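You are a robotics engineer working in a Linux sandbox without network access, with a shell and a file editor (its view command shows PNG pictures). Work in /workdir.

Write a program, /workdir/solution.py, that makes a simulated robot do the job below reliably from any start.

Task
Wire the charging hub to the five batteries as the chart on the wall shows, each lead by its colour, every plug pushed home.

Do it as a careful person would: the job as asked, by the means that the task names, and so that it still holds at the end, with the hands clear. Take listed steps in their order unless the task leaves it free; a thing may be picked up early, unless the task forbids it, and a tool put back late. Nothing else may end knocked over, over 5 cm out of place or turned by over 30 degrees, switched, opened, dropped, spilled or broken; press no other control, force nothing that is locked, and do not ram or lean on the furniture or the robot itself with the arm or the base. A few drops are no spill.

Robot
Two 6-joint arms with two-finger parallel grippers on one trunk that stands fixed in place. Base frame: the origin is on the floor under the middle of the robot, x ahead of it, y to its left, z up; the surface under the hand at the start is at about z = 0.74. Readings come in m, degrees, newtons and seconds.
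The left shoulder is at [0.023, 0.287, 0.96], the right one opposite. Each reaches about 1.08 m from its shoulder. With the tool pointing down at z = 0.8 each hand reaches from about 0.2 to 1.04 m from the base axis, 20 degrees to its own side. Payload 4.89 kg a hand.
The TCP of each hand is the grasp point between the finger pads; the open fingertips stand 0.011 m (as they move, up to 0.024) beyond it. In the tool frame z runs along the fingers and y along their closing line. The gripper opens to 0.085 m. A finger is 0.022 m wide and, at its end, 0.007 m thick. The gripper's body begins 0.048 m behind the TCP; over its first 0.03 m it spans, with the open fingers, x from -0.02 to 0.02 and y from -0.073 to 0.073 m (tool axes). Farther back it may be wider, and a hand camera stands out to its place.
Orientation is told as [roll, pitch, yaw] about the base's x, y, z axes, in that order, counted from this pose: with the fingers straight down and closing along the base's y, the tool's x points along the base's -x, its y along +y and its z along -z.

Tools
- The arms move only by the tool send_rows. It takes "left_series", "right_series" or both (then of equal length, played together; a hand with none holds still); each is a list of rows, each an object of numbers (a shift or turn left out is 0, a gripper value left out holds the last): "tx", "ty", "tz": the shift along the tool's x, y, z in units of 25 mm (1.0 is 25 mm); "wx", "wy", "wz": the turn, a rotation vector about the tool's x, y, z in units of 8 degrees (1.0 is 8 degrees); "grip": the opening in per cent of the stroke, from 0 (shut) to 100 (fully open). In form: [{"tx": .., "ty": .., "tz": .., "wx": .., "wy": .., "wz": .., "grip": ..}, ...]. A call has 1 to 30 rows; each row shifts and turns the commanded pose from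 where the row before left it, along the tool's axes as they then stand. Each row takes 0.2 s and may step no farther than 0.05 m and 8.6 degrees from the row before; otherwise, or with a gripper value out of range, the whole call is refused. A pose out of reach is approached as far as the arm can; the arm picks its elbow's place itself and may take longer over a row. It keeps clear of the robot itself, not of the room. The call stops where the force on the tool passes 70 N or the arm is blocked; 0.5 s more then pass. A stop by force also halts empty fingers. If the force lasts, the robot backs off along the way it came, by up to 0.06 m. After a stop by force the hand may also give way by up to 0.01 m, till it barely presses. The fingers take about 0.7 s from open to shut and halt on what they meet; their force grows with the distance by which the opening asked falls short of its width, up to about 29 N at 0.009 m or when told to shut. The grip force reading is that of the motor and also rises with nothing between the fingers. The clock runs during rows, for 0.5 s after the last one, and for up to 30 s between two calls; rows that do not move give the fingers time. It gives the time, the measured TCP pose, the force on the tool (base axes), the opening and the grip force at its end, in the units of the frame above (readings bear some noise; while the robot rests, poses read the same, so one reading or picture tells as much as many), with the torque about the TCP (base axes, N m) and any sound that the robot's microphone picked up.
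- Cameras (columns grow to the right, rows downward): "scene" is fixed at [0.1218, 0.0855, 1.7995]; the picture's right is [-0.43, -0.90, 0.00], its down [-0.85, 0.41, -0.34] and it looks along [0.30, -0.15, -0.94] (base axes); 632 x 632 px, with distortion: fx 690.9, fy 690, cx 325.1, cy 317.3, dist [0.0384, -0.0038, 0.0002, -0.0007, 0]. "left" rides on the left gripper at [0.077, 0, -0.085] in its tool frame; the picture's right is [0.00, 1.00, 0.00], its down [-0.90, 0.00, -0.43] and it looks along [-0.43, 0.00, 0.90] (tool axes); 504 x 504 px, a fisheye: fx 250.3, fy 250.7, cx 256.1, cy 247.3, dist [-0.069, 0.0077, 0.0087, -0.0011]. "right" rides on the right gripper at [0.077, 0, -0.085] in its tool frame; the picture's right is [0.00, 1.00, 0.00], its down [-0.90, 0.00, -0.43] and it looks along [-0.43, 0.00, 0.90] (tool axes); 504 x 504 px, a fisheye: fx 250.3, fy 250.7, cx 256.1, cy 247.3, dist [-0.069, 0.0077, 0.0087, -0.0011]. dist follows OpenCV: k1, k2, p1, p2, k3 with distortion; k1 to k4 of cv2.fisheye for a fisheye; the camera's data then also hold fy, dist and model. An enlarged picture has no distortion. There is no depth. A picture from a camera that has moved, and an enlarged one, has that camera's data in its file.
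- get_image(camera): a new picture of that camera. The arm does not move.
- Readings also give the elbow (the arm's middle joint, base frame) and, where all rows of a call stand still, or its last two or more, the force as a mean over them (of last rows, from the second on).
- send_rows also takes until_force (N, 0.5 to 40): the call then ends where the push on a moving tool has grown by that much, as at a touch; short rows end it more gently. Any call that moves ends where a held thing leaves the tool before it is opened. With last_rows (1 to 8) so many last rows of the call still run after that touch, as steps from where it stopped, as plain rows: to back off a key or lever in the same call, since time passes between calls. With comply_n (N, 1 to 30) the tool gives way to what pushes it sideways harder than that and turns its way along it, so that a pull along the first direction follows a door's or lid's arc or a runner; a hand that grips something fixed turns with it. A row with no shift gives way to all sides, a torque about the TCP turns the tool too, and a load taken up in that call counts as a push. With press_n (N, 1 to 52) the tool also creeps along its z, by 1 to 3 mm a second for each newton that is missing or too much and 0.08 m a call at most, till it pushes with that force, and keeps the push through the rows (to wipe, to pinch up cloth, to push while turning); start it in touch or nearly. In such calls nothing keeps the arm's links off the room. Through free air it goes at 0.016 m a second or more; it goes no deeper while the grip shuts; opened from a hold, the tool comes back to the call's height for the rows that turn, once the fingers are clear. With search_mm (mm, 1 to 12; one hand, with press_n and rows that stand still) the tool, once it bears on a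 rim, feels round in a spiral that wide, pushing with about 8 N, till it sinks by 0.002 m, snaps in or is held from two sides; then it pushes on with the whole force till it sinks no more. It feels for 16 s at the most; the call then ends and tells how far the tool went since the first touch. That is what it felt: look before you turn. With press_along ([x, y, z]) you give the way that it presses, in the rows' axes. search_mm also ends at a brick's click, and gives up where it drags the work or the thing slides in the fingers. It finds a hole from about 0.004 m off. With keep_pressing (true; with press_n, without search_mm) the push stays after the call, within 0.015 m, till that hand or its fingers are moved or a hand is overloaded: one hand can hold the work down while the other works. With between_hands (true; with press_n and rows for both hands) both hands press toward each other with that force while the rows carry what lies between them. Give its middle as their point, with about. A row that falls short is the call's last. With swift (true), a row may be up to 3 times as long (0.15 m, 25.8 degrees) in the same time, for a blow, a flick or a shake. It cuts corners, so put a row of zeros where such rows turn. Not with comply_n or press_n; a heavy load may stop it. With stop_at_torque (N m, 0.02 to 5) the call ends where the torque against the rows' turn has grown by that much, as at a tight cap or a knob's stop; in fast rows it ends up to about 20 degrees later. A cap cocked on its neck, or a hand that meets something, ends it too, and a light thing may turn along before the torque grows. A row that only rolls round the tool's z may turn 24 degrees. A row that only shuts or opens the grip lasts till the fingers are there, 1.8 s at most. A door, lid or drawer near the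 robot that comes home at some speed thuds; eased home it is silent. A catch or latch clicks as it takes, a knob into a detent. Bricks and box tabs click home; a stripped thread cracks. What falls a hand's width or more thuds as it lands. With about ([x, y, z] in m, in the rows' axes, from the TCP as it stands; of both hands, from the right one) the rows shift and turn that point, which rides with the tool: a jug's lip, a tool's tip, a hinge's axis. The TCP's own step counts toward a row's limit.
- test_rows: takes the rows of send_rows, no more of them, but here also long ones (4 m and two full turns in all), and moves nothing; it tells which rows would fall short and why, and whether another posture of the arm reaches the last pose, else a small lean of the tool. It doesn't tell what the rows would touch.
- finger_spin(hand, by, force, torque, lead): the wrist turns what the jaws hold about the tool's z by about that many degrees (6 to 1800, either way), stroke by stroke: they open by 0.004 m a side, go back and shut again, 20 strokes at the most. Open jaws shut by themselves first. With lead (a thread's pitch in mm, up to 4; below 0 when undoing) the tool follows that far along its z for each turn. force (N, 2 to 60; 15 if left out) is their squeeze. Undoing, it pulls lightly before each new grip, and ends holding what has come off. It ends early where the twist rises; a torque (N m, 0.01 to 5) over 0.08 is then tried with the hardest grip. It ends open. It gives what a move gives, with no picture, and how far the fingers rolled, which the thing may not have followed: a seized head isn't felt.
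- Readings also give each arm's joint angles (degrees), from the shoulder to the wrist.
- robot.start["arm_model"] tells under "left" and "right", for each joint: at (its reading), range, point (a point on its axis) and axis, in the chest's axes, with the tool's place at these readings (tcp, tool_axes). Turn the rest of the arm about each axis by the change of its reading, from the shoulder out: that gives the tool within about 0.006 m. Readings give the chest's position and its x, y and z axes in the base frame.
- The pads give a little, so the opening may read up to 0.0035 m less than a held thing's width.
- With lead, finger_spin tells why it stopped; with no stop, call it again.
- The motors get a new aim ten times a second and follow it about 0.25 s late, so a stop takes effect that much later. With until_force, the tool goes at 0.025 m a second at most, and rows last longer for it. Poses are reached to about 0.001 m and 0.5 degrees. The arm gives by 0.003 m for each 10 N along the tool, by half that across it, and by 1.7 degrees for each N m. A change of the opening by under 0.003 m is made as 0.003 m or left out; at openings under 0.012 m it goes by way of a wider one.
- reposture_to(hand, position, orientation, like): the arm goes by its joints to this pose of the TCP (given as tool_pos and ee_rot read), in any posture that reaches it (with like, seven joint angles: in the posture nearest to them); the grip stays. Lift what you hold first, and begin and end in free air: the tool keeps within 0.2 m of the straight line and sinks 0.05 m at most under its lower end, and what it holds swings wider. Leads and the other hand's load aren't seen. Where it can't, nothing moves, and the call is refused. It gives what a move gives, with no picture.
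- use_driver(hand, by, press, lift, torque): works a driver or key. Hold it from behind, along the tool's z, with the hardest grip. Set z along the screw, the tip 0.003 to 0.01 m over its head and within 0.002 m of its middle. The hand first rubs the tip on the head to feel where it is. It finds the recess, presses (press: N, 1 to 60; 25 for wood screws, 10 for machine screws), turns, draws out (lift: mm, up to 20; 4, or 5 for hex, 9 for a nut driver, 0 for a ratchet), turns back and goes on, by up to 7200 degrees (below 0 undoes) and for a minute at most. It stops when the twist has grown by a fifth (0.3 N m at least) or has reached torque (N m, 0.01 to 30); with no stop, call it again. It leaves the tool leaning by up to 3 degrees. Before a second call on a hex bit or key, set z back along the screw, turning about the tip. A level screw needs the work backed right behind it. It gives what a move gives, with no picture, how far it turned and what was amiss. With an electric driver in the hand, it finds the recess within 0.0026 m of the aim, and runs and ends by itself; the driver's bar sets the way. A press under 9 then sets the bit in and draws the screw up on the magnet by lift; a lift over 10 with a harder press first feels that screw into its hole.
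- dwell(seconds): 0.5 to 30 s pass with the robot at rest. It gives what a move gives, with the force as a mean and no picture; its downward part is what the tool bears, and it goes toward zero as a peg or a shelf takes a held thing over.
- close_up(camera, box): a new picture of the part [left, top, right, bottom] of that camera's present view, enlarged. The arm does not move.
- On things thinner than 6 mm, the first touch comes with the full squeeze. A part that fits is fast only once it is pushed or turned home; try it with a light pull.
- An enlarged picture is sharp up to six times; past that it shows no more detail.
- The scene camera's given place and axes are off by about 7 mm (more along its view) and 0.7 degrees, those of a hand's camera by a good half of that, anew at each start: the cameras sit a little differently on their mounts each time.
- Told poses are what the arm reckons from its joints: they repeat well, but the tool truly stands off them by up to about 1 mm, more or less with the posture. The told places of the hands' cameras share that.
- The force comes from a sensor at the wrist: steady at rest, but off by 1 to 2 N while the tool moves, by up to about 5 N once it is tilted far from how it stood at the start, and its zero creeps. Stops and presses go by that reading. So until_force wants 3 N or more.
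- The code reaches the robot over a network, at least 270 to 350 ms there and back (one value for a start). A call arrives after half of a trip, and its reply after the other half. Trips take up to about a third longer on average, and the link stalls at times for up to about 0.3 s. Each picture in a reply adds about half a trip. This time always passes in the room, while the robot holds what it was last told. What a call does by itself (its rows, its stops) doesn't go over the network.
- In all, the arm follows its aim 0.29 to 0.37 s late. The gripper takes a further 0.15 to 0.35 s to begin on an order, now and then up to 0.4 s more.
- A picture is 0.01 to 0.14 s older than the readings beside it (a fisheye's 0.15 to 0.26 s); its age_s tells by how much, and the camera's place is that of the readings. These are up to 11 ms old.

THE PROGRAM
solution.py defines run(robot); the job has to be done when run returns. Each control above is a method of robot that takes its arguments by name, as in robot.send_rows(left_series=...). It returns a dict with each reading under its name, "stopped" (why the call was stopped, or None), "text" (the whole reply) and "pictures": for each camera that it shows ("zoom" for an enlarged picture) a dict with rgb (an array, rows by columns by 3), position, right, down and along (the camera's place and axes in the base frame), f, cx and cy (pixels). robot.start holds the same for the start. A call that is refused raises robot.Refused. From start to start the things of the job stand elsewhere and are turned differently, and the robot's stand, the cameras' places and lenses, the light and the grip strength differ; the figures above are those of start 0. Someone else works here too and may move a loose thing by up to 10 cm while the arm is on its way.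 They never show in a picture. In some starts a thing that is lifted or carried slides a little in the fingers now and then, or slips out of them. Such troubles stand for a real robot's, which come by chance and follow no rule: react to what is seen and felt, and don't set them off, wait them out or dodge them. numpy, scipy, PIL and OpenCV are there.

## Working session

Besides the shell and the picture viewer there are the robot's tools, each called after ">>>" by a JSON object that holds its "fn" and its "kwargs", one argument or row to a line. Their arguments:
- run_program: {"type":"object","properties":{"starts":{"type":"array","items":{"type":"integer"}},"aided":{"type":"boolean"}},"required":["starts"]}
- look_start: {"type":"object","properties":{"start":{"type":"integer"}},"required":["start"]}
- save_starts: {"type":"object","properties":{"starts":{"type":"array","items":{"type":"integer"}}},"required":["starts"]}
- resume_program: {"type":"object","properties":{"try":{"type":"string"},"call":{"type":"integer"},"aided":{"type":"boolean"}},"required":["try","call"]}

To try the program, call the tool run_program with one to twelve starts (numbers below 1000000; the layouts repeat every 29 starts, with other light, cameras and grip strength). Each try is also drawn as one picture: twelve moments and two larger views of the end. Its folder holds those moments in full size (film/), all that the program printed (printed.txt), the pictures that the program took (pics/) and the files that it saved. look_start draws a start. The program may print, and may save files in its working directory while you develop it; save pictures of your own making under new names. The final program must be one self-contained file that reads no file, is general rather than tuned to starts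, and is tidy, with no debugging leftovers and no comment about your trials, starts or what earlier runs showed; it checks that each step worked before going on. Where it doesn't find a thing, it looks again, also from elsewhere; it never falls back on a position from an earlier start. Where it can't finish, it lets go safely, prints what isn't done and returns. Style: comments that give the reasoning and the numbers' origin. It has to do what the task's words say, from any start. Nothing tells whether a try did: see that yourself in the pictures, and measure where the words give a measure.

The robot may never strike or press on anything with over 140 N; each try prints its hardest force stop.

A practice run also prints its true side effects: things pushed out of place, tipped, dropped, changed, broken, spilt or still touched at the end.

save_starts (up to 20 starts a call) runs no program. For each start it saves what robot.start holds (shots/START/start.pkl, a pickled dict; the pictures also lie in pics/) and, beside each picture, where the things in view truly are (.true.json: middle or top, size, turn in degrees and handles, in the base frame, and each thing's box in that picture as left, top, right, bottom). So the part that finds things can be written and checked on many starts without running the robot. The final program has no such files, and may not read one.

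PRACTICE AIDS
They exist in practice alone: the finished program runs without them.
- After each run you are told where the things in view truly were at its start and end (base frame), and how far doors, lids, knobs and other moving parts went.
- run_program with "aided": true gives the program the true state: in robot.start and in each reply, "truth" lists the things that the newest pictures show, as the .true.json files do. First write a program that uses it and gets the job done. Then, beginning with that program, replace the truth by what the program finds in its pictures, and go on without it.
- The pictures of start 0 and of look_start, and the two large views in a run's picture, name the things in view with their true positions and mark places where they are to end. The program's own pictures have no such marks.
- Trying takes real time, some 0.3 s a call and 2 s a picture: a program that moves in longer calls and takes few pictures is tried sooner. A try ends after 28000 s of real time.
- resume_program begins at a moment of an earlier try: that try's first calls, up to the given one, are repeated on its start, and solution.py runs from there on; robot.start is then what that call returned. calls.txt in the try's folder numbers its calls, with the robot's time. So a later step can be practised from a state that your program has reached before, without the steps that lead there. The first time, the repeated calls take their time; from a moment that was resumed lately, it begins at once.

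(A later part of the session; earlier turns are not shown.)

```bash
cd /workdir && cut -c1-210 runs/012_start0/log.txt | head -150
```

```text
  23   21.5 find_ports -> None ([0.4919 0.1716 0.7765 0.4919 0.0196 0.7765], [ 0.4925 -0.1032  0.7754  0.4916 -0.3272  0.7754]) ([ 0.0044 -0.0001 -0.0058 -0.0004  0.0027 -0.    ], [ 0.0002  0.0011 -0.0032 -0.00
  29   30.7 find_chart -> None bA b2 gB g4 oD o5 rC r1 yE y3 
  32   34.3 survey v021 real 61 rW(-108,309,96) rS(-55,-236,-84) oW(-166,356,87) oS(-224,-182,-114) yW(-77,190,99) yS(-67,-351,-90) gW(-147,121,96) gS(-92,-424,-84) bW(-193,128,90) bS(-191,-418,-93) 
  32   34.3 work_on <green wide [345.3 121.  745.9] a[96.  0. -0.]>
  35   41.3   loose v022_examine <green wide [346.  123.6 744.3] a[95.8 -0.  -0.7]> 0.8900 err [0.  1.1 0.3] true yaw 96.0000 tilt 90 (0.7400, 0.7490)
  38   47.3   touch_down -> -0.0000 left <[346.6 117.6 763.9] [95.8  0.   0. ]>
  39   48.9   close -> 0.0167 29.1000 z 0.4000
  40   50.4   plug_in left <green wide [  5.9  -0.  -20. ] a[ 0.   0.1 -0.8]>
  43   55.2     fit v023_measure_hold <green wide [455.9  58.1 776.4] a[0.4 0.3 1.7]> 0.9100 moved [-0.2  1.   0. ] err [ 1.4  1.1 -0.7] true yaw 0.0000 tilt 91 (0.7720, 0.7820)
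  43   55.2     port [ 0.    0.37 -0.15]
  44   57.0        True tip [-6.3  0.6 -0.1] [-0.4 -0.3 -1.1] F [-0.7 -0.3 -0.4] 0.0173
  45   58.1        True tip [-3.2 -0.9 -0.2] [-0.4 -0.3 -1. ] F [-1.2  0.5  0.3] 0.0173
  46   61.1       9 False tip [ 3.2 -0.3 -0.9] [-0.4 -0.2 -1.4] F [-1.9 -0.2  0.1] 0.0173
  47   62.2        True tip [-5.3 -0.9 -0.4] [-0.4 -0.4 -0.9] F [-0.4 -0.3 -0.6] 0.0173
  48   63.4        True tip [-6.4 -0.4  4.6] [-0.4 -0.4 -0.9] F [ 0.1 -0.7 -0.1] 0.0173
  49   66.0       4.0000 False tip [ 1.2 -0.2  4.5] [-0.4 -0.4 -1. ] F [-0.7 -0.2 -0.3] 0.0173
  50   66.0     fit v024_measure_hold <green wide [468.1  57.4 782.3] a[-0.1  0.1 -0.3]> 0.8900 moved [-1.  -0.2  1.2] err [0.6 0.4 0.3] true yaw 0.0000 tilt 89 (0.7770, 0.7870)
  51   67.9        True tip [-4.7 -0.5  6. ] [-0.4 -0.4 -0.9] F [-0.3 -0.8  0.7] 0.0173
  52   69.0        True tip [-6.3  0.2  0.2] [-0.4 -0.4 -0.9] F [-0.4 -0.1  0.3] 0.0173
  53   70.1        True tip [-2.8 -0.2 -0.9] [-0.4 -0.4 -1. ] F [-0.4  0.1  0.7] 0.0173
  54   72.0       9 False tip [-0.1 -0.4 -0. ] [-0.4 -0.4 -0.9] F [-1.3 -0.9  0.1] 0.0167
  55   73.1        True tip [-6.  -0.1 -0.1] [-0.4 -0.4 -0.9] F [-0.4 -0.6 -0.2] 0.0167
  56   74.2        True tip [-5.8  0.1  5.4] [-0.4 -0.6 -0.5] F [-0.1 -0.3 -0.7] 0.0167
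  57   76.7       4.0000 False tip [ 0.1 -0.3  5.4] [-0.4 -0.6 -0.5] F [-1.5 -0.3  0.2] 0.0167
  58   76.7     fit v025_measure_hold <green wide [468.1  57.7 781.6] a[-0.2 -0.3  0.6]> 0.8900 moved [ 0.1  0.1 -0. ] err [0.6 0.7 0.6] true yaw 0.0000 tilt 90 (0.7760, 0.7860)
  59   78.4        True tip [-4.8 -0.1  5. ] [-0.4 -0.6 -0.5] F [-0.7 -0.8  0. ] 0.0167
  60   79.5        True tip [-6.  -0.6 -2.1] [ 0.1 -0.3 -1. ] F [ 0.  -0.8  0. ] 0.0167
  61   80.6        True tip [-2.6  0.3 -1. ] [ 0.1 -0.3 -1. ] F [-0.5 -0.4  0.3] 0.0167
  62   82.4       9 False tip [ 0.6  0.2 -0.4] [ 0.1 -0.4 -0.9] F [-0.3 -0.7  2.4] 0.0167
  63   83.5        True tip [-6.7  0.2 -0.9] [ 0.1 -0.3 -1. ] F [-0.9 -0.2 -0.1] 0.0167
  64   84.7        True tip [-6.4  0.2  5.5] [-0.3 -0.2 -1.3] F [-0.2 -0.1  0. ] 0.0167
  65   87.2       4.0000 False tip [0.2 0.6 4.5] [-0.3 -0.2 -1.4] F [-1.1 -0.2 -0.5] 0.0167
  66   87.2     fit v026_measure_hold <green wide [468.1  58.2 781.4] a[-0.2  0.3  0.1]> 0.8900 moved [-0.1 -0.2  0.5] err [0.6 1.2 0.4] true yaw 0.0000 tilt 90 (0.7760, 0.7850)
  67   89.0        True tip [-4.3 -0.   5.2] [-0.3 -0.2 -1.4] F [-0.2 -0.1  0. ] 0.0167
  68   90.1        True tip [-5.7 -0.7  1.5] [-0.3 -0.6 -1.6] F [-0.8 -0.2  0.4] 0.0167
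  69   91.2        True tip [-3.3  0.5  1.7] [-0.3 -0.6 -1.6] F [-0.3 -0.9  0.2] 0.0167
  70   94.2       9 False tip [3.6 0.1 0.3] [-0.4 -0.7 -2. ] F [ 1.8 -1.8 -1.1] 0.0167
  71   95.3        True tip [-6.5  0.6  1. ] [ 0.  -0.5 -1.4] F [-0.2 -0.5  0.7] 0.0167
  72   96.4        True tip [-6.4  0.7  5. ] [ 0.  -0.6 -1.4] F [-0.1 -0.6 -0.7] 0.0167
  73   98.9       4.0000 False tip [ 0.2 -0.   4.8] [ 0.  -0.6 -1.4] F [-1.6 -1.  -0.1] 0.0167
  74   98.9     fit v027_measure_hold <green wide [468.   57.9 781.3] a[ 0.  -0.1  0.2]> 0.9000 moved [-0.1  0.1  0.2] err [0.5 0.9 0.3] true yaw 0.0000 tilt 90 (0.7760, 0.7850)
  75  100.7        True tip [-4.6 -0.   5. ] [ 0.  -0.6 -1.4] F [-0.4 -0.2  0. ] 0.0167
  76  101.9        True tip [-6.6  1.  -1.1] [ 0.  -0.3 -1.9] F [ 0.3 -0.6 -0.3] 0.0167
  77  103.0        True tip [-2.8  1.7  0.7] [ 0.  -0.3 -1.9] F [-0.3 -0.2 -0.2] 0.0167
  78  105.6       9 False tip [2.  0.1 0.6] [-0.2 -0.5 -2.3] F [-1.2 -0.7 -0.4] 0.0167
  79  106.7        True tip [-4.8  1.1  0.7] [-0.2 -0.7 -1.8] F [ 0.1 -0.1 -0.2] 0.0167
  80  107.8        True tip [-6.7  0.   5.2] [ 0.4 -0.2 -1.6] F [ 0.  -0.5 -0.7] 0.0167
  81  110.3       4.0000 False tip [0.1 0.2 4.4] [ 0.4 -0.2 -1.6] F [-0.5 -0.1 -0.3] 0.0167
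  82  110.3     fit v028_measure_hold <green wide [468.1  57.9 780.8] a[0.3 0.1 0.1]> 0.8900 moved [ 0.1 -0.  -0. ] err [0.6 0.8 0.8] true yaw 0.0000 tilt 90 (0.7750, 0.7850)
  83  112.1        True tip [-4.5  0.   4.6] [ 0.3 -0.2 -1.6] F [-0.2 -0.3 -0.2] 0.0167
  84  113.2        True tip [-6.  -0.3  0. ] [ 0.4 -0.2 -1.6] F [-0.2 -0.2  0.8] 0.0167
  85  114.3        True tip [-2.9 -1.9  0. ] [ 0.4 -0.2 -1.6] F [-0.7 -0.3  0.1] 0.0167
  86  116.1       9 False tip [ 0.2 -1.3  0.5] [ 0.4 -0.2 -1.6] F [-0.7 -0.6  0.6] 0.0167
  87  117.2        True tip [-6.7 -2.  -0.9] [-0.1 -0.6 -1.7] F [-0.2 -0.5 -0.5] 0.0167
  87  117.2   plug_in -> False
  87  117.2   put_down left <green wide [  5.9  -0.  -20. ] a[ 0.   0.1 -0.8]> <green wide [345.3 121.  745.9] a[96.  0. -0.]>
  92  128.9   put_down -> None
  92  128.9 work_on -> None
  95  132.8 survey v030 real 237 rW(-108,309,96) rS(-55,-236,-84) oW(-166,356,87) oS(-224,-182,-111) yW(-77,190,99) yS(-67,-350,-90) gW(-145,118,96) gS(-91,-422,-81) bW(-193,128,90) bS(-191,-418,-93) 
  95  132.8 work_on <green wide [347.3 118.1 745.9] a[96.  0. -0.]>
  98  139.1   loose v031_examine <green wide [347.3 121.1 744.3] a[96.1  0.1 -0.3]> 0.8900 err [0.3 0.6 0.3] true yaw 96.0000 tilt 90 (0.7400, 0.7490)
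 101  145.4   touch_down -> -0.0002 left <[347.9 115.1 763.9] [96.1  0.   0. ]>
 102  147.0   close -> 0.0167 29.4000 z -0.0000
 103  148.4   plug_in left <green wide [  6.    0.  -19.6] a[ 0.  -0.  -0.5]>
 106  153.3     fit v032_measure_hold <green wide [455.8  59.  776.2] a[ 0.6 -0.   0.8]> 0.9000 moved [-0.3  0.6 -0.1] err [ 1.3  1.  -0.8] true yaw 1.0000 tilt 90 (0.7720, 0.7810)
 106  153.3     port [ 0.    0.08 -0.13]
 107  155.2        True tip [-5.6  0.4  0.2] [-0.3  0.2  0.2] F [-0.5  0.1 -0.3] 0.0173
 108  156.4        True tip [-4.  -0.5 -0.5] [-0.3 -0.2 -0. ] F [-0.2 -0.3 -0.3] 0.0173
 109  159.5       9 False tip [ 4.9 -0.1 -0.7] [-0.3 -0.2 -0.2] F [-1.5 -0.1  0.3] 0.0173
   [call 110 t 163.2] ['heard: snap']
 110  163.2       31 False tip [10.5 -0.1 -1.1] [-0.4  0.2 -1.3] F [-27.8   1.1   3.1] 0.0167
 111  164.4        True tip [10.5 -0.1 -1.1] [-0.4  0.2 -1.3] F [-2.   0.1  0.2] 0.0167
 113  167.5   plug_in -> True
 113  167.5 work_on -> None
 116  169.7 survey v034 real 300 rW(-108,309,96) rS(-55,-236,-84) oW(-166,356,87) oS(-225,-182,-114) yW(-77,190,99) yS(-67,-350,-90) gS(-92,-415,-81) bW(-193,128,90) bS(-191,-419,-93) 
 116  169.7 work_on <yellow wide [415.1 190.2 745.9] a[99.  0. -0.]>
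 119  176.2   loose v035_examine <yellow wide [415.7 192.2 744.3] a[98.3  0.1 -0.1]> 0.8900 err [0.7 0.7 0.3] true yaw 98.0000 tilt 90 (0.7400, 0.7490)
 122  182.4   touch_down -> -0.0002 left <[416.5 186.2 763.9] [98.3  0.   0. ]>
 123  183.9   close -> 0.0173 28.9000 z 0.1000
 124  185.4   plug_in left <yellow wide [  6.2   0.  -19.7] a[ 0.  -0.  -0.2]>
 127  190.4     fit v036_measure_hold <yellow wide [456.9  96.6 775.9] a[0.5 1.1 1. ]> 0.8000 moved [ 0.3  0.8 -0.2] err [ 1.4  0.6 -1.1] true yaw 1.0000 tilt 90 (0.7720, 0.7810)
 127  190.4     port [0.   0.24 0.08]
 128  192.4        True tip [-5.7 -0.2  0.5] [-0.1 -1.  -0.6] F [-0.2  0.4 -0.6] 0.0173
 129  193.5        True tip [-3.1  0.2 -0.1] [-0.1 -1.  -0.5] F [ 0.4 -0.5 -0.2] 0.0173
 130  196.5       9 False tip [ 3.8  0.4 -1.1] [-0.2 -1.  -0.6] F [-2.1 -0.3 -0.6] 0.0173
 131  197.6        True tip [-5.7  0.  -0.9] [-0.1 -1.  -0.5] F [0.2 0.4 0.2] 0.0167
 132  198.7        True tip [-5.8  0.   4.7] [-0.1 -1.  -0.5] F [ 0.1 -0.2  0.1] 0.0167
 133  201.3       4.0000 False tip [ 1.4 -0.2  4.5] [-0.1 -1.  -0.5] F [-0.9 -0.6 -0.2] 0.0167
 134  201.3     fit v037_measure_hold <yellow wide [468.1  95.7 782. ] a[ 0.1 -0.3 -0.1]> 0.8900 moved [-1.2  0.1  1. ] err [0.6 0.7 1. ] true yaw 0.0000 tilt 89 (0.7760, 0.7860)
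 135  203.1        True tip [-4.4 -0.1  6.1] [-0.2 -1.  -0.5] F [-0.3 -0.3 -0.1] 0.0167
 136  204.2        True tip [-6.5 -0.1 -0.5] [-0.1 -1.  -0.5] F [-0.2 -0.1 -0.1] 0.0167
 137  205.3        True tip [-2.7  0.5 -0.1] [-0.1 -1.  -0.5] F [-0.9 -0.8  0. ] 0.0167
 138  208.0       9 False tip [3.9 0.2 0.2] [-0.2 -1.1 -0.5] F [ 1.  -0.9 -1.1] 0.0167
 139  209.2        True tip [-6.4  0.6  0.4] [-0.2 -1.  -0.5] F [0.2 0.  0.1] 0.0167
 140  210.3        True tip [-6.6 -0.3  5.2] [-0.1 -0.6 -0.3] F [-0.3  0.2 -0.5] 0.0167
 141  212.9       4.0000 False tip [0.2 0.1 4.9] [-0.1 -0.6 -0.3] F [-0.9  0.4  0.1] 0.0167
 142  212.9     fit v038_measure_hold <yellow wide [468.1  95.7 781.7] a[ 0.  -0.4 -0.1]> 0.8900 moved [-0.  -0.1  0.3] err [0.6 0.7 0.7] true yaw 0.0000 tilt 89 (0.7760, 0.7860)
 143  214.7        True tip [-4.3 -0.2  5.1] [-0.1 -0.6 -0.3] F [-0.1  0.   0.3] 0.0167
 144  215.8        True tip [-5.9 -0.6 -1.1] [-0.1  0.1 -0.5] F [-0.4  0.2  0.3] 0.0167
 145  217.0        True tip [-3.2  0.5 -2.4] [-0.1  0.1 -0.5] F [-0.4 -0.1  0.3] 0.0167
 146  219.3       9 False tip [ 0.3  0.8 -2.4] [-0.1 -0.1 -0.3] F [-1.6 -0.9 -0.6] 0.0167
 147  220.5        True tip [-5.6  0.1 -1.9] [-0.1 -0.1 -0.3] F [0.2 0.4 0.3] 0.0167
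 148  221.6        True tip [-5.9  0.2  5.4] [-0.1 -0.1 -0.3] F [-0.5 -0.9 -0.6] 0.0167
 149  224.0       4.0000 False tip [0.3 0.4 5.1] [-0.1 -0.1 -0.3] F [-0.8 -1.1  0.2] 0.0167
 150  224.0     fit v039_measure_hold <yellow wide [468.1  96.4 781.9] a[-0.   0.  -0.7]> 0.8900 moved [-0.1  0.2  0.1] err [0.6 0.4 0.9] true yaw 0.0000 tilt 89 (0.7760, 0.7860)
 151  225.8        True tip [-4.4  0.8  5.1] [-0.1 -0.1 -0.3] F [-0.2 -0.4  0.3] 0.0167
 152  227.1        True tip [-6.   0.1  1.4] [-0.1 -0.5  0.6] F [-0.2 -0.7 -0.5] 0.0167
 153  228.2        True tip [-3.5  0.   1.2] [-0.1 -0.5  0.5] F [-0.7 -0.3 -0.5] 0.0167
 154  230.9       9 False tip [ 3.9 -0.   0.6] [-0.2 -0.4  0.1] F [-0.3 -0.6 -0.9] 0.0167
 155  232.1        True tip [-7.2 -0.3  1.5] [-0.1 -0.6  0.5] F [-0.4 -0.8 -0.1] 0.0167
 156  233.2        True tip [-6.3 -0.4  5.5] [-0.1  0.1  0.3] F [-0.2 -0.9  0. ] 0.0167
 157  235.7       4.0000 False tip [0.2 0.1 5.1] [-0.1  0.1  0.3] F [-1.4 -0.6  0. ] 0.0167
 158  235.7     fit v040_measure_hold <yellow wide [468.   95.5 781.4] a[-0.1  0.3 -0.5]> 0.8000 moved [-0.  -0.4 -0.4] err [0.5 0.5 0.4] true yaw 0.0000 tilt 90 (0.7760, 0.7850)
 159  237.5        True tip [-4.3 -0.7  4.8] [-0.1  0.1  0.3] F [ 0.  -0.6  0.2] 0.0167
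 160  238.6        True tip [-6.2  1.3 -0.5] [-0.1 -0.1  0.7] F [-0.5  0.1 -0.1] 0.0167
 161  239.8        True tip [-3.1  0.7 -0.3] [-0.1 -0.1  0.7] F [-0.6 -0.1  0. ] 0.0167
 162  242.4       9 False tip [2.1 0.1 0.1] [-0.3 -0.2  0.4] F [-1.7 -0.4  0.1] 0.0167
 163  243.5        True tip [-5.8  1.2  0.4] [0.2 0.  1.1] F [-0.6 -0.1 -0.3] 0.0167
 164  244.6        True tip [-5.3 -0.2  5.4] [ 0.2 -0.5  0.8] F [-0.4 -0.5  0. ] 0.0167
 165  247.0       4.0000 False tip [ 0.3 -0.1  5.4] [ 0.2 -0.4  0.8] F [ 0.1  0.3 -0.4] 0.0167
 166  247.0     fit v041_measure_hold <yellow wide [468.   95.8 781.3] a[ 0.2 -0.1  0.4]> 0.9000 moved [-0.1  0.3 -0.5] err [0.5 0.8 0.3] true yaw 0.0000 tilt 90 (0.7760, 0.7860)
 167  248.8        True tip [-4.8  0.4  4.6] [ 0.2 -0.4  0.8] F [ 0.1 -0.4 -0.1] 0.0167
 168  249.9        True tip [-6.4 -1.5  0.3] [-0.3 -0.2  0.4] F [-0.3 -0.6 -0.1] 0.0167
 169  251.1        True tip [-2.9 -1.1  0.3] [-0.3 -0.2  0.4] F [-0.2 -0.4 -0.2] 0.0167
 170  253.6       9 False tip [ 2.2 -0.2 -0.5] [-0.2 -0.1 -0. ] F [-1.4 -0.4  0.4] 0.0167
 171  254.7        True tip [-5.6 -0.7 -0.3] [-0.2 -0.3  0.5] F [ 0.  -0.3  0.3] 0.0167
 171  254.7   plug_in -> False
 171  254.7   put_down left <yellow wide [  6.2   0.  -19.7] a[ 0.  -0.  -0.2]> <yellow wide [415.1 190.2 745.9] a[99.  0. -0.]>
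 176  266.3   put_down -> None
 176  266.3 work_on -> None
 179  270.5 survey v043 real 487 rW(-108,309,96) rS(-54,-236,-84) oW(-166,356,87) oS(-225,-182,-114) yW(-131,169,78) yS(-64,-357,-96) gS(-92,-415,-81) bW(-193,128,90) bS(-191,-418,-93) 
 179  270.5 work_on <green small [ 399.7 -414.5  745.9] a[-81.   0.  -0.]>
 182  277.3   loose v044_examine <green small [ 400.9 -415.2  744.3] a[-82.2   0.    0.1]> 0.8800 err [ 0.6 -0.2  0.3] true yaw -82.0000 tilt 90 (0.7400, 0.7490)
 185  283.3   touch_down -> 0.0003 right <[ 400.1 -409.2  763.9] [-82.2   0.    0. ]>
 186  284.8   close -> 0.0127 28.6000 z 0.7000
 187  286.3   plug_in right <green small [  5.5   0.  -20.3] a[ 0.  -0.1 -0.1]>
 190  290.7     fit v045_measure_hold <green small [ 460.  -158.8  775. ] a[-0.7 -0.9 -0.2]> 0.8400 moved [ 0.5  0.3 -0.3] err [ 0.   0.2 -0. ] true yaw -1.0000 tilt 90 (0.7710, 0.7800)
 190  290.7     port [0.   0.08 0.11]
 191  292.6        True tip [-5.7  0.2  0.1] [0.1 1.1 0.1] F [-0.5  0.7 -0.7] 0.0132
 192  293.7        True tip [-3.1 -0.1 -0.1] [0.1 1.1 0.1] F [-0.5  0.6 -0.5] 0.0132
 193  295.7       9 False tip [0.4 0.  0. ] [0.1 1.1 0.1] F [ 0.   0.2 -0.4] 0.0132
 194  296.8        True tip [-6.  -0.4 -0.1] [0.1 1.1 0.1] F [ 0.  -0.2 -0.2] 0.0132
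 195  297.9        True tip [-6.  -0.2  4.4] [0.1 0.9 0.5] F [-0.3  0.  -0.9] 0.0127
 196  300.3       4.0000 False tip [-0.3  0.2  4.7] [0.1 0.9 0.5] F [-0.3 -0.3 -0.4] 0.0127
 197  300.3     fit v046_measure_hold <green small [ 471.3 -159.   779.5] a[ 0.  -0.7 -0.2]> 0.8800 moved [ 0.3 -0.  -0.6] err [ 0.3  0.  -0.5] true yaw 0.0000 tilt 90 (0.7760, 0.7850)
 198  302.1        True tip [-4.5  0.1  3.8] [0.1 0.9 0.5] F [ 0.4  0.2 -0.9] 0.0127
 199  303.2        True tip [-6.3  0.2  0.5] [0.1 1.3 0.7] F [ 0.   0.3 -0.2] 0.0127
 200  304.3        True tip [-3.5 -0.1  0.1] [0.1 1.4 0.7] F [-0.3  0.3 -0.7] 0.0127
 201  306.7       9 False tip [ 2.5  0.3 -0.5] [0.1 1.4 0.8] F [ 1.4  0.6 -0.7] 0.0127
   [call 202 t 310.4] ['heard: snap']
```

View /workdir/runs/012_start0/film.png

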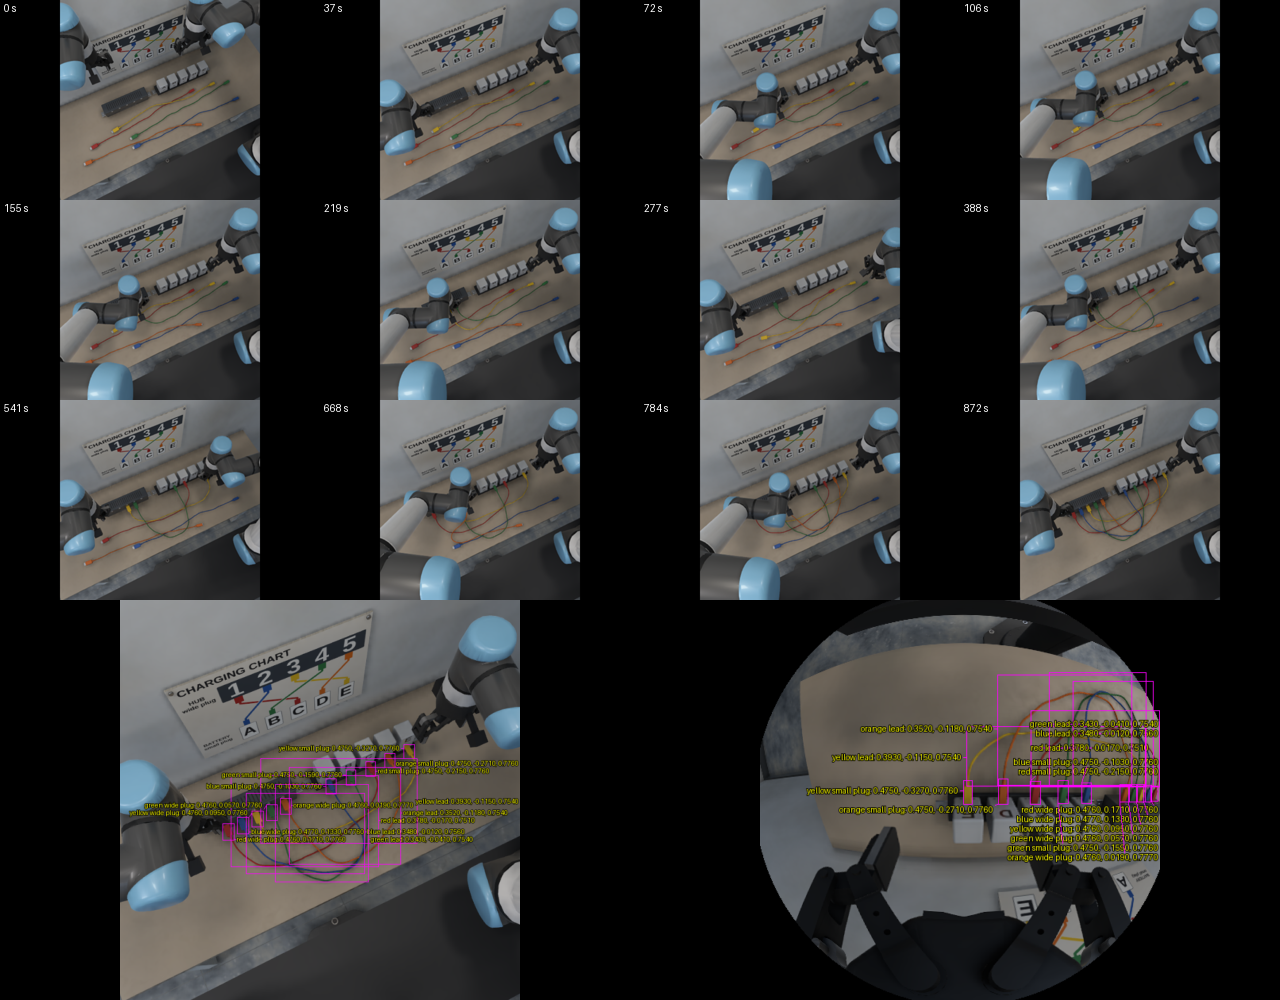

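```bash
cd /workdir && for s in 0 6; do echo == $s; grep -E "plug_in (left|right)|  9 (False|True)|  31 |snap|  6 |4.0000 |plug_in ->" runs/012_start$s/log.txt | python -c "
import sys,re
line=''
for l in sys.stdin:
    if 'plug_in l' in l or 'plug_in r' in l: line=re.search(r'<(\w+ \w+)',l).group(1)+' '+re.search(r'a\[.*\]',l).group(0)+': '
    elif 'plug_in ->' in l: print(line,l.split('->')[1].strip())
    elif 'snap' in l: line+='SNAP '
    else:
        m=re.search(r' (\S+) (False|True) tip \[\s*(\S+)\s+(\S+)\s+([^\]\s]+)',l)
        f=m.group(1)
        line+= (f'(ref {m.group(3)}) ' if f=='4.0000' else f'{f}N:{m.group(3)} ')
"; done
```

```text
== 0
green wide a[ 0.   0.1 -0.8]: 9N:3.2 (ref 1.2) 9N:-0.1 (ref 0.1) 9N:0.6 (ref 0.2) 9N:3.6 (ref 0.2) 9N:2. (ref 0.1) 9N:0.2  False
green wide a[ 0.  -0.  -0.5]: 9N:4.9 SNAP 31N:10.5  True
yellow wide a[ 0.  -0.  -0.2]: 9N:3.8 (ref 1.4) 9N:3.9 (ref 0.2) 9N:0.3 (ref 0.3) 9N:3.9 (ref 0.2) 9N:2.1 (ref 0.3) 9N:2.2  False
green small a[ 0.  -0.1 -0.1]: 9N:0.4 (ref -0.3) 9N:2.5 SNAP 31N:6.8  True
yellow wide a[ 0.   0.1 -0.8]: 9N:4.4 (ref 1.1) 9N:2.8 (ref 0.1) 9N:0.8 (ref 0.3) 9N:3.8 (ref 0.4) 9N:2.3 (ref 0.1) 9N:0.9  False
red small a[ 0.  -3.6  0.2]: 9N:1.4 (ref -0.) 9N:0.8 (ref -0.2) 9N:1.1 (ref 0.2) 9N:1.6 SNAP 31N:7.  True
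yellow wide a[ 0.  -0.1 -0.6]: 9N:4.6 SNAP 31N:10.8  True
yellow small a[ 0.  -0.   0.3]: 9N:2.6 SNAP 31N:7.6  True
red wide a[ 0.   0.2 -0.6]: 9N:5.1 SNAP 31N:10.8  True
orange wide a[ 0.  -2.8 -0.1]: 9N:3.1 (ref 0.8) 9N:2.7 (ref 0.1) 9N:0.4 (ref 0.4) 9N:3.3 (ref -0.) 9N:3.6 (ref 0.4) 9N:0.2  False
== 6
red small a[ 0.  -6.5 -1.1]: 9N:1.1 (ref -0.8) 9N:0.2 (ref 0.2) 9N:-0. (ref -0.1) 9N:0.7 (ref 0.2) 9N:1.4 (ref -0.) 9N:0.4  False
red wide a[0.  0.1 0.1]: 9N:3.1 (ref 1.) 9N:-0.3 (ref 0.1) 9N:-0.2 (ref 0.1) 9N:3.5 (ref 0.2) 9N:3.1 (ref -0.) 9N:0.3  False
red small a[ 0.   0.  -0.5]: 9N:0.4 (ref -0.5) 9N:1.9 SNAP 31N:6.6  True
red wide a[ 0.   0.  -2.2]: 9N:5.8 SNAP 31N:10.7  True
orange wide a[ 0.  -0.  -0.7]: 9N:5.2 SNAP 31N:10.5  True
orange small a[ 0.   0.1 -0.5]: 9N:1.2 (ref 0.1) 9N:0.8 (ref -0.3) 9N:1.3 (ref 0.2) 9N:-0.1 (ref 0.2) 9N:1.4 (ref 0.2) 9N:0.1  False
orange small a[ 0.  -0.  -0.8]: 9N:1.6 SNAP 31N:6.  True
yellow wide a[ 0.   0.  -0.6]: 9N:4.9 SNAP 31N:10.6  True
yellow small a[ 0.  -0.2 -0.6]: 9N:0.6 (ref 0.2) 9N:0.8 (ref 0.1) 9N:-1.5 (ref 0.1) 9N:1.4 (ref 0.2) 9N:-1. (ref -0.1) 9N:0.2  False
yellow small a[ 0.  -0.  -3.7]: 9N:1.8 SNAP 31N:7.  True
green small a[ 0.   0.  -0.6]: 9N:1.9 SNAP 31N:6.5  True
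green wide a[ 0.   0.  -0.9]: 9N:4.2 (ref 1.8) 9N:2.2 (ref 0.) 9N:0.8 (ref 0.2) 9N:2.4 (ref 0.2) 9N:-0.2 (ref 0.2) 9N:0.6  False
green wide a[ 0.   0.  -1.1]: 9N:4.7 SNAP 31N:10.7  True
blue wide a[ 0.   0.1 -0.5]: 9N:4.2 (ref 0.6) 9N:0.2 (ref 0.1) 9N:1.7 (ref 0.2) 9N:4. (ref 0.1) 9N:0.1 (ref 0.) 9N:0.7  FalseTraceback (most recent call last):
  File "<string>", line 10, in <module>
    f=m.group(1)
      ^^^^^^^
AttributeError: 'NoneType' object has no attribute 'group'
Traceback (most recent call last):
  File "<string>", line 10, in <module>
    f=m.group(1)
      ^^^^^^^
AttributeError: 'NoneType' object has no attribute 'group'
```

```bash
cd /workdir && for s in 0 6; do echo == $s; grep -vE " tip \[|port |snap|work_on ->" runs/012_start$s/log.txt | grep -v "moved \[" | cut -c1-190 | tail -n +20 | grep -vE "survey|put_down ->" | head -120; done | cut -c1-170 | tail -n 150
```

```text
 337  518.8 work_on <yellow small [ 429.2 -352.3  745.9] a[-75.   0.  -0.]>
 340  523.9   loose v069_examine <yellow small [ 430.6 -352.9  744.3] a[-76.6   0.6   0.4]> 0.8700 err [1.2 0.  0.3] true yaw -76.0000 tilt 90 (0.7400, 0.7490)
 343  529.9   touch_down -> 0.0001 right <[ 429.2 -347.1  763.9] [-76.6   0.    0. ]>
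 344  531.5   close -> 0.0132 28.5000 z 0.3000
 345  532.9   plug_in right <yellow small [  5.4  -0.  -19.9] a[ 0.  -0.   0.3]>
 356  554.5   plug_in -> True
 359  556.2 work_on <red wide [388.6 253.4 745.9] a[96.  0. -0.]>
 362  562.1   loose v073_examine <red wide [389.1 255.8 744.3] a[95.5 -0.1 -0.6]> 0.8900 err [0.1 1.3 0.3] true yaw 95.0000 tilt 90 (0.7400, 0.7490)
 365  567.9   touch_down -> -0.0001 left <[389.6 249.8 763.9] [95.5  0.   0. ]>
 366  569.4   close -> 0.0167 28.9000 z 0.6000
 367  570.9   plug_in left <red wide [  6.4  -0.  -20.2] a[ 0.   0.2 -0.6]>
 378  593.6   plug_in -> True
 381  595.6 work_on <orange wide [326.3 356.6 745.9] a[87.  0. -0.]>
 384  601.2   loose v077_examine <orange wide [326.6 360.3 744.3] a[87.3 -0.1 -0. ]> 0.8900 err [0.6 0.8 0.3] true yaw 87.0000 tilt 90 (0.7400, 0.7490)
 387  607.4   touch_down -> -0.0001 left <[328.4 354.2 765.6] [87.3  5.5  0. ]>
 388  609.0   close -> 0.0175 28.9000 z 1.6000
 389  611.4   plug_in left <orange wide [  5.3   0.  -21.3] a[ 0.  -2.8 -0.1]>
 436  680.5   plug_in -> False
 436  680.5   put_down left <orange wide [  5.3   0.  -21.3] a[ 0.  -2.8 -0.1]> <orange wide [326.3 356.6 745.9] a[87.  0. -0.]>
 444  695.4 work_on <orange small [ 260.7 -188.9  745.9] a[-105.    0.   -0.]>
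 447  701.6   loose v086_examine <orange small [ 259.7 -190.7  744.4] a[-104.2   -0.1   -0.2]> 0.8800 err [1.2 0.3 0.4] true yaw -104.0000 tilt 90 (0.7400, 0.7490)
 450  707.9   touch_down -> 0.0001 right <[ 261.1 -184.8  763.9] [-104.2    0.     0. ]>
 451  709.5   close -> 0.0127 28.6000 z 0.4000
 452  711.0   plug_in right <orange small [  6.6   0.  -19.9] a[ 0.  0. -0.]>
 478  751.4   plug_in -> True
 481  753.3 work_on <orange wide [333.2 202.3 745.9] a[84.  0. -0.]>
 484  758.8   loose v092_examine <orange wide [333.7 206.8 744.3] a[86.2  0.2 -7.2]> 0.9000 err [ 0.7  2.3 -2.6] true yaw 86.0000 tilt 81 (0.7390, 0.7550)
 487  764.8   touch_down -> 0.0001 left <[333.3 200.9 763.9] [86.2  0.   0. ]>
 488  766.3   close -> 0.0167 28.9000 z 0.5000
 489  767.9   plug_in left <orange wide [  5.9  -0.  -20.1] a[ 0.   0.1 -7.1]>
 499  787.2   plug_in -> True
 502  789.5 work_on <blue wide [297.7 127.  745.9] a[87.  0. -0.]>
 505  795.0   loose v096_examine <blue wide [298.6 128.8 744.3] a[86.3 -0.  -0.3]> 0.8800 err [0.6 0.3 0.3] true yaw 86.0000 tilt 90 (0.7400, 0.7490)
 508  801.2   touch_down -> 0.0001 left <[298.2 122.8 763.9] [86.3  0.   0. ]>
 509  802.8   close -> 0.0167 29.0000 z 0.3000
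 510  804.3   plug_in left <blue wide [  5.7   0.  -19.9] a[ 0.  -0.1 -0.3]>
 520  823.1   plug_in -> True
 523  825.0 work_on <blue small [ 294.1 -313.2  745.9] a[-87.   0.  -0.]>
 526  830.4   loose v100_examine <blue small [ 294.4 -314.3  744.3] a[-86.1  -0.7   1. ]> 0.8700 err [1.3 0.7 0.3] true yaw -86.0000 tilt 90 (0.7400, 0.7490)
 529  836.5   touch_down -> -0.0002 right <[ 296.7 -308.2  765.8] [-86.1  -7.2   0. ]>
 530  838.0   close -> 0.0135 28.1000 z 2.0000
 531  839.5   plug_in right <blue small [  6.1   0.  -21.7] a[0.  3.5 1.2]>
 542  859.0   plug_in -> True
 542  859.0 inspect
 554  863.1 inspect -> ()
== 6
 158  223.3 work_on <red small [ 456.7 -416.5  746.1] a[-96.   0.  -0.]>
 161  229.6   loose v040_examine <red small [ 457.5 -417.2  744.5] a[-96.5   0.   -0.4]> 0.8800 err [-0.3 -0.2  0.5] true yaw -96.0000 tilt 90 (0.7400, 0.7490)
 164  235.3   touch_down -> 0.0033 right <[ 458.2 -411.2  764.1] [-96.5   0.    0. ]>
 165  236.8   close -> 0.0129 38.8000 z 3.5000
 166  238.3   plug_in right <red small [  6.   -0.  -23.1] a[ 0.   0.  -0.5]>
 184  266.8   plug_in -> True
 187  268.7 work_on <red wide [414.2  78.7 746.1] a[51.  0. -0.]>
 190  273.5   loose v045_examine <red wide [416.   80.9 744.5] a[50.9 -0.2 -2.2]> 0.9000 err [ 0.6  0.5 -0.5] true yaw 51.0000 tilt 88 (0.7400, 0.7500)
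 193  279.4   touch_down -> -0.0004 left <[412.2  76.3 764.1] [50.8  0.   0. ]>
 194  281.1   close -> 0.0168 39.1000 z -0.0000
 195  282.6   plug_in left <red wide [  5.9  -0.  -19.6] a[ 0.   0.  -2.2]>
 206  306.3   plug_in -> True
 209  308.0 work_on <orange wide [374.4 200.8 746.1] a[87.  0. -0.]>
 212  313.6   loose v049_examine <orange wide [374.9 202.9 744.5] a[87.5 -0.1 -0.6]> 0.9000 err [-0.2  0.4  0.5] true yaw 88.0000 tilt 90 (0.7400, 0.7490)
 215  319.7   touch_down -> -0.0004 left <[374.6 196.9 764.1] [87.5  0.   0. ]>
 216  321.4   close -> 0.0168 38.8000 z -0.2000
 217  322.9   plug_in left <orange wide [  6.2   0.  -19.4] a[ 0.  -0.  -0.7]>
 227  341.0   plug_in -> True
 230  343.3 work_on <orange small [ 354.1 -368.9  746.1] a[-81.   0.  -0.]>
 233  348.9   loose v053_examine <orange small [ 355.  -369.9  744.5] a[-80.3  -0.   -0.6]> 0.8800 err [-0.4  0.1  0.6] true yaw -80.0000 tilt 90 (0.7400, 0.7490)
 236  354.4   touch_down -> 0.0035 right <[ 354.  -364.   764.1] [-80.3   0.    0. ]>
 237  355.9   close -> 0.0132 39.3000 z 3.9000
 238  357.4   plug_in right <orange small [  6.2  -0.  -23.5] a[ 0.   0.1 -0.5]>
 285  422.3   plug_in -> False
 285  422.3   put_down right <orange small [  6.2  -0.  -23.5] a[ 0.   0.1 -0.5]> <orange small [ 354.1 -368.9  746.1] a[-81.   0.  -0.]>
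 293  436.6 work_on <orange small [ 381.2 -373.   746.1] a[-63.   0.  -0.]>
 296  441.9   loose v062_examine <orange small [ 382.2 -373.6  744.5] a[-63.   -0.   -0.8]> 0.8800 err [-0.7  0.2  0.5] true yaw -63.0000 tilt 90 (0.7400, 0.7490)
 299  447.6   touch_down -> 0.0005 right <[ 379.5 -368.2  764.1] [-63.   0.   0.]>
 300  449.1   close -> 0.0132 38.5000 z 0.6000
 301  450.6   plug_in right <orange small [  6.4   0.  -20.2] a[ 0.  -0.  -0.8]>
 310  466.6   plug_in -> True
 313  468.3 work_on <yellow wide [458.7 123.6 746.1] a[87.  0. -0.]>
 316  474.1   loose v066_examine <yellow wide [459.5 126.1 744.5] a[86.8 -0.1 -0.5]> 0.8900 err [0.4 0.6 0.5] true yaw 87.0000 tilt 90 (0.7400, 0.7490)
 319  480.3   touch_down -> -0.0004 left <[459.1 120.1 764.1] [86.8  0.   0. ]>
 320  482.0   close -> 0.0171 38.5000 z -0.2000
 321  483.5   plug_in left <yellow wide [  5.7   0.  -19.4] a[ 0.   0.  -0.6]>
 331  501.9   plug_in -> True
 334  503.8 work_on <yellow small [ 434.7 -403.6  746.1] a[-93.   0.  -0.]>
 337  509.7   loose v070_examine <yellow small [ 435.  -404.1  744.5] a[-93.    0.1  -0.5]> 0.8800 err [-0.9 -0.1  0.5] true yaw -93.0000 tilt 90 (0.7400, 0.7490)
 340  515.4   touch_down -> 0.0005 right <[ 435.4 -398.1  764.1] [-93.   0.   0.]>
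 341  517.1   close -> 0.0129 38.5000 z 0.7000
 342  518.9   plug_in right <yellow small [  6.2   0.  -20.3] a[ 0.  -0.2 -0.6]>
 390  586.4   plug_in -> False
 390  586.4   put_down right <yellow small [  6.2   0.  -20.3] a[ 0.  -0.2 -0.6]> <yellow small [ 434.7 -403.6  746.1] a[-93.   0.  -0.]>
 399  607.0 work_on <yellow small [ 426.  -407.6  746.1] a[-72.   0.  -0.]>
 402  612.2   loose v079_examine <yellow small [ 427.1 -408.6  744.5] a[-73.2   0.   -3.3]> 0.8800 err [-0.5 -0.7 -1.4] true yaw -73.0000 tilt 86 (0.7400, 0.7520)
 405  618.0   touch_down -> 0.0003 right <[ 425.4 -402.8  764.1] [-73.2   0.    0. ]>
 406  619.5   close -> 0.0132 38.5000 z 0.4000
 407  621.0   plug_in right <yellow small [  6.   0. -20.] a[ 0.  -0.  -3.7]>
 418  643.6   plug_in -> True
 421  645.3 work_on <green small [ 347.3 -450.1  746.1] a[-87.   0.  -0.]>
 424  650.8   loose v083_examine <green small [ 347.3 -450.9  744.5] a[-88.8   0.   -0.5]> 0.8800 err [-0.8 -0.9  0.5] true yaw -89.0000 tilt 90 (0.7400, 0.7490)
 427  656.9   touch_down -> 0.0006 right <[ 347.1 -444.9  764.1] [-88.8   0.    0. ]>
 428  658.6   close -> 0.0132 39.1000 z 0.7000
 429  660.1   plug_in right <green small [  6.   -0.  -20.3] a[ 0.   0.  -0.6]>
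 439  677.8   plug_in -> True
 442  679.9 work_on <green wide [311.3  95.  746.1] a[84.  0. -0.]>
 445  685.6   loose v087_examine <green wide [311.8  96.9 744.5] a[85.7 -0.  -0.8]> 0.8900 err [0.8 0.4 0.5] true yaw 86.0000 tilt 90 (0.7400, 0.7490)
 448  691.5   touch_down -> -0.0004 left <[311.4  91.  764.1] [85.7  0.   0. ]>
 449  693.0   close -> 0.0168 38.8000 z -0.2000
 450  694.5   plug_in left <green wide [  5.5   0.  -19.4] a[ 0.   0.  -0.9]>
 497  760.9   plug_in -> False
 497  760.9   put_down left <green wide [  5.5   0.  -19.4] a[ 0.   0.  -0.9]> <green wide [311.3  95.  746.1] a[84.  0. -0.]>
 506  782.3 work_on <green wide [336.9  93.3 746.1] a[81.  0. -0.]>
 509  787.6   loose v096_examine <green wide [337.3  95.7 744.5] a[82.2  0.  -0.9]> 0.9000 err [0.3 0.2 0.5] true yaw 82.0000 tilt 90 (0.7400, 0.7490)
 512  793.5   touch_down -> -0.0005 left <[336.5  89.7 764.1] [82.2  0.   0. ]>
 513  794.9   close -> 0.0168 39.0000 z -0.3000
 514  796.4   plug_in left <green wide [  4.9  -0.  -19.3] a[ 0.   0.  -1.1]>
 524  815.2   plug_in -> True
 527  817.4 work_on <blue wide [334.5  -1.5 746.1] a[69.  0. -0.]>
 530  822.2   loose v100_examine <blue wide [337.    1.1 744.5] a[67.4 -0.2 -0.6]> 0.8900 err [0.8 0.6 0.5] true yaw 68.0000 tilt 90 (0.7400, 0.7490)
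 533  828.3   touch_down -> -0.0007 left <[334.7  -4.5 764.1] [67.4  0.   0. ]>
 534  829.8   close -> 0.0171 38.9000 z -0.2000
 535  831.3   plug_in left <blue wide [  6.3  -0.  -19.4] a[ 0.   0.1 -0.5]>
 582  895.8   plug_in -> False
 582  895.8   put_down left <blue wide [  6.3  -0.  -19.4] a[ 0.   0.1 -0.5]> <blue wide [334.5  -1.5 746.1] a[69.  0. -0.]>
 590  909.4 work_on <blue small [ 327.6 -442.1  746.1] a[-123.    0.   -0.]>
 593  916.0   loose v109_examine <blue small [ 327.3 -442.2  744.5] a[-123.9   -0.4   -0.3]> 0.8700 err [-0.6 -0.6  0.5] true yaw -124.0000 tilt 90 (0.7400, 0.7490)
 596  922.1   touch_down -> 0.0000 right <[ 332.8 -438.7  766. ] [-123.9   -7.2    0. ]>
 597  923.6   close -> 0.0135 38.3000 z 2.0000
 598  925.2   plug_in right <blue small [  5.4  -0.  -21.8] a[ 0.   3.5 -0.5]>
 617  955.6   plug_in -> True
 620  957.9 work_on <blue wide [334.6   7.9 746.1] a[39.  0. -0.]>
 623  961.9   loose v114_examine <blue wide [337.9   9.6 744.5] a[38.  -0.1 -1.3]> 0.8900 err [ 0.5  0.3 -0.5] true yaw 38.0000 tilt 90 (0.7400, 0.7490)
 626  967.9   touch_down -> -0.0006 left <[333.2   5.9 764.1] [38.  0.  0.]>
 627  969.4   close -> 0.0171 38.3000 z -0.3000
 628  970.9   plug_in left <blue wide [  6.1  -0.  -19.3] a[ 0.   0.  -1.1]>
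 675 1036.2   plug_in -> False
 675 1036.2   put_down left <blue wide [  6.1  -0.  -19.3] a[ 0.   0.  -1.1]> <blue wide [334.6   7.9 746.1] a[39.  0. -0.]>
 683 1048.1 work_on <blue wide [333.8   3.4 746.1] a[36.  0. -0.]>
 686 1052.0   loose v123_examine <blue wide [336.9   5.5 744.5] a[36.2 -0.1 -0.8]> 0.9000 err [ 0.5  0.2 -0.5] true yaw 36.0000 tilt 89 (0.7400, 0.7490)
 689 1058.0   touch_down -> -0.0005 left <[332.    1.9 764.1] [36.2  0.   0. ]>
 690 1059.7   close -> 0.0171 38.9000 z -0.2000
 691 1061.2   plug_in left <blue wide [  5.5  -0.  -19.4] a[ 0.   0.1 -0.9]>
 738 1126.2   plug_in -> False
 738 1126.2   put_down left <blue wide [  5.5  -0.  -19.4] a[ 0.   0.1 -0.9]> <blue wide [333.8   3.4 746.1] a[36.  0. -0.]>
 746 1138.5 work_on <blue wide [333.9   3.2 746.1] a[33.  0. -0.]>
 749 1142.4   loose v132_examine <blue wide [337.    5.1 744.5] a[33.8 -0.1 -1.6]> 0.8900 err [ 0.6  0.8 -0.5] true yaw 34.0000 tilt 89 (0.7400, 0.7490)
 752 1148.0   touch_down -> -0.0005 left <[332.1   1.8 764.1] [33.8  0.   0. ]>
 753 1149.5   close -> 0.0171 38.5000 z -0.2000
 754 1151.0   plug_in left <blue wide [  5.5  -0.  -19.4] a[ 0.   0.2 -1.7]>
 764 1168.0   plug_in -> True
 764 1168.0 inspect
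 776 1171.6 inspect -> ()
```

```bash
cd /workdir && sed -n '/def plug_in/,/def work_on/p' dev/src_011/p4_job.py | head -90; for s in 0 6; do echo == $s; grep -E "plug_in (left|right)|False tip|snap|plug_in ->" runs/011_start$s/log.txt | python -c "
import sys,re
line=''
for l in sys.stdin:
    if 'plug_in l' in l or 'plug_in r' in l: line=re.search(r'<(\w+ \w+)',l).group(1)+' '+re.search(r'a\[.*\]',l).group(0)+': '
    elif 'plug_in ->' in l: print(line,l.split('->')[1].strip())
    elif 'snap' in l: line+='SNAP '
    else:
        m=re.search(r' (\S+) (False|True) tip \[\s*(\S+)\s+(\S+)\s+([^\]\s]+)',l)
        f=m.group(1)
        line+= (f'(ref {m.group(3)}) ' if f=='4.0000' else f'{f}N:{m.group(3)} ')
"; done
```

```text
    def plug_in(self, arm, held):
        """Push a held plug home in its port and let go; false if it stays in the hand."""
        kind, port, heading = held.kind, self.port(held.key), self.port_heading(held.kind)
        ahead, left, _ = turned(heading).T

        def pose_at(tip):
            return holding(held, tip - kind.blade * ahead, heading)

        # From here the camera sees plug and port in one picture, so that its own
        # errors drop out.  A leaning hand must hold the plug lower for that.
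        drop = 0.00015 * abs(angles_of(held.axes)[2])
        if not self.carry(arm, held, pose_at(port - 0.012 * ahead - drop * Z)):
            return False
        view = arm.zoom(held.carried(ORIGIN, arm.pose).ahead(-0.012), 0.032)
        held = self.measure_hold(arm, held, view)
        seen_port = find_port(view, kind, port, 0.004, margin=0.001)
        port = port if seen_port is None else seen_port
        if held is None or self.clearance(pose_at(port + kind.blade * ahead), kind.width) < 0.0005:
            return False
        for aside, up in ((0, 0), (0, 0), (0, 0.0018), (0, -0.0018), (0.0012, 0), (-0.0012, 0)):
            aim = port + aside * left + up * Z
            arm.move(pose_at(aim - 0.007 * ahead))
            for gap in (0.0045, 0.002):     # the arm misses by up to 1 mm; mend that on the way in
                arm.shift(aim - gap * ahead - held.carried(ORIGIN, arm.pose).tip)
            if not self.holds(arm, held):
                return False
            if self.push_home(arm, held, port, ahead):
                self.let_go(arm, kind.width)
                self.home.add(held.key)
                return True
            view = arm.zoom(held.carried(ORIGIN, arm.pose).ahead(-0.012), 0.032)
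            held = self.measure_hold(arm, held, view, port[0] + 0.0005) or held
            arm.shift(-0.012 * ahead, step=0.004)
        return False

    def push_home(self, arm, held, port, ahead):
        def depth():
            return (held.carried(ORIGIN, arm.pose).tip - port) @ ahead

        for force in (TOUCH, 12, 28):
            arm.shift((held.kind.blade + 0.006 - depth()) * ahead, step=0.0008, until_force=force)
            if arm.heard_snap:
                return True
            if force == 12 and depth() < 0.0015:
                return False
        return depth() > held.kind.blade - 0.001

    def inspect(self):
        """Look at every plug in its port; those that are not home no longer count."""
        for kind, arm in self.arms.items():
            keys = [key for key in self.home if key[1] is kind]
            self.withdraw()
            arm.move(looking_at(self.ports[kind][2], 0.2, 0, 28), opening=STROKE)
            for key in keys:
                plug = Plug(*key, self.port(key), turned(self.port_heading(kind)))
                seen, share = fit_plug(arm.zoom(plug.middle, 0.035), arm.bench_chroma, plug, PLUGGED)
                if share < 0.35:
                    self.home.discard(key)

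    def work_on(self, plug):
== 0
green wide a[ 0.   0.  -0.1]: (ref 3.2) 12N:6.2 SNAP  True
yellow wide a[ 0.   0.  -0.6]: (ref 2.7) 12N:5.8 SNAP  True
yellow small a[0.  0.  0.2]: (ref 2.) 12N:2. 28N:2.8 (ref 1.2) 12N:4.1 SNAP  True
green small a[0.  0.  0.2]: (ref 1.3) 12N:4.2 SNAP  True
red small a[0.  0.  0.4]: (ref 0.4) 12N:3.3 SNAP  True
red wide a[ 0.   0.  -0.5]: (ref 3.2) 12N:6. SNAP  True
blue wide a[ 0.   0.  -0.3]: (ref 3.) 12N:6.3 SNAP  True
blue small a[0.  0.  0.8]: (ref 0.9) 12N:2.9 SNAP  True
orange wide a[0.  0.  0.3]: (ref 3.) 12N:3.6 SNAP  True
orange small a[ 0.   0.  -6.6]: (ref 2.) 12N:5.2  True
== 6
red small a[ 0.   0.  -0.3]: (ref -1.6) 12N:0.7 (ref 0.2) 12N:0.9 (ref -0.6) 12N:-0.6 (ref -1.1) 12N:2.1 28N:2.8 (ref -0.8) 12N:0.9 (ref -1.5) 12N:-1.5  False
red small a[ 0.   0.  -0.3]: (ref 1.1) 12N:2.9 SNAP  True
red wide a[0.  0.  0.1]: (ref 2.5) 12N:5.5 SNAP  True
yellow wide a[ 0.   0.  -0.2]: (ref 1.8) 12N:5.2 SNAP  True
yellow small a[ 0.   0.  -0.5]: (ref -0.1) 12N:4.2 SNAP  True
orange wide a[0. 0. 0.]: (ref 4.3) 12N:6.9 SNAP  True
orange small a[ 0.   0.  -1.1]: (ref -1.5) 12N:1. (ref -0.3) 12N:1.9 SNAP  True
blue wide a[ 0.   0.  -1.3]: (ref 0.6) 12N:5.5 SNAP  True
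blue small a[ 0.   0.  -0.1]: (ref -0.4) 12N:0.9 (ref -0.6) 12N:-0.5 (ref -0.3) 12N:-0.3 (ref 0.2) 12N:3.1 SNAP  True
green wide a[ 0.   0.  -0.1]: (ref 3.) 12N:5.7 SNAP  True
green small a[  0.    0.  -11.8]: (ref 3.2) 12N:4.9  True
green wide a[ 0.   0.  -2.6]: (ref 2.3) 12N:3.6 28N:3.8 (ref -1.) 12N:1.4 (ref -0.2) 12N:1.6 SNAP  True
```

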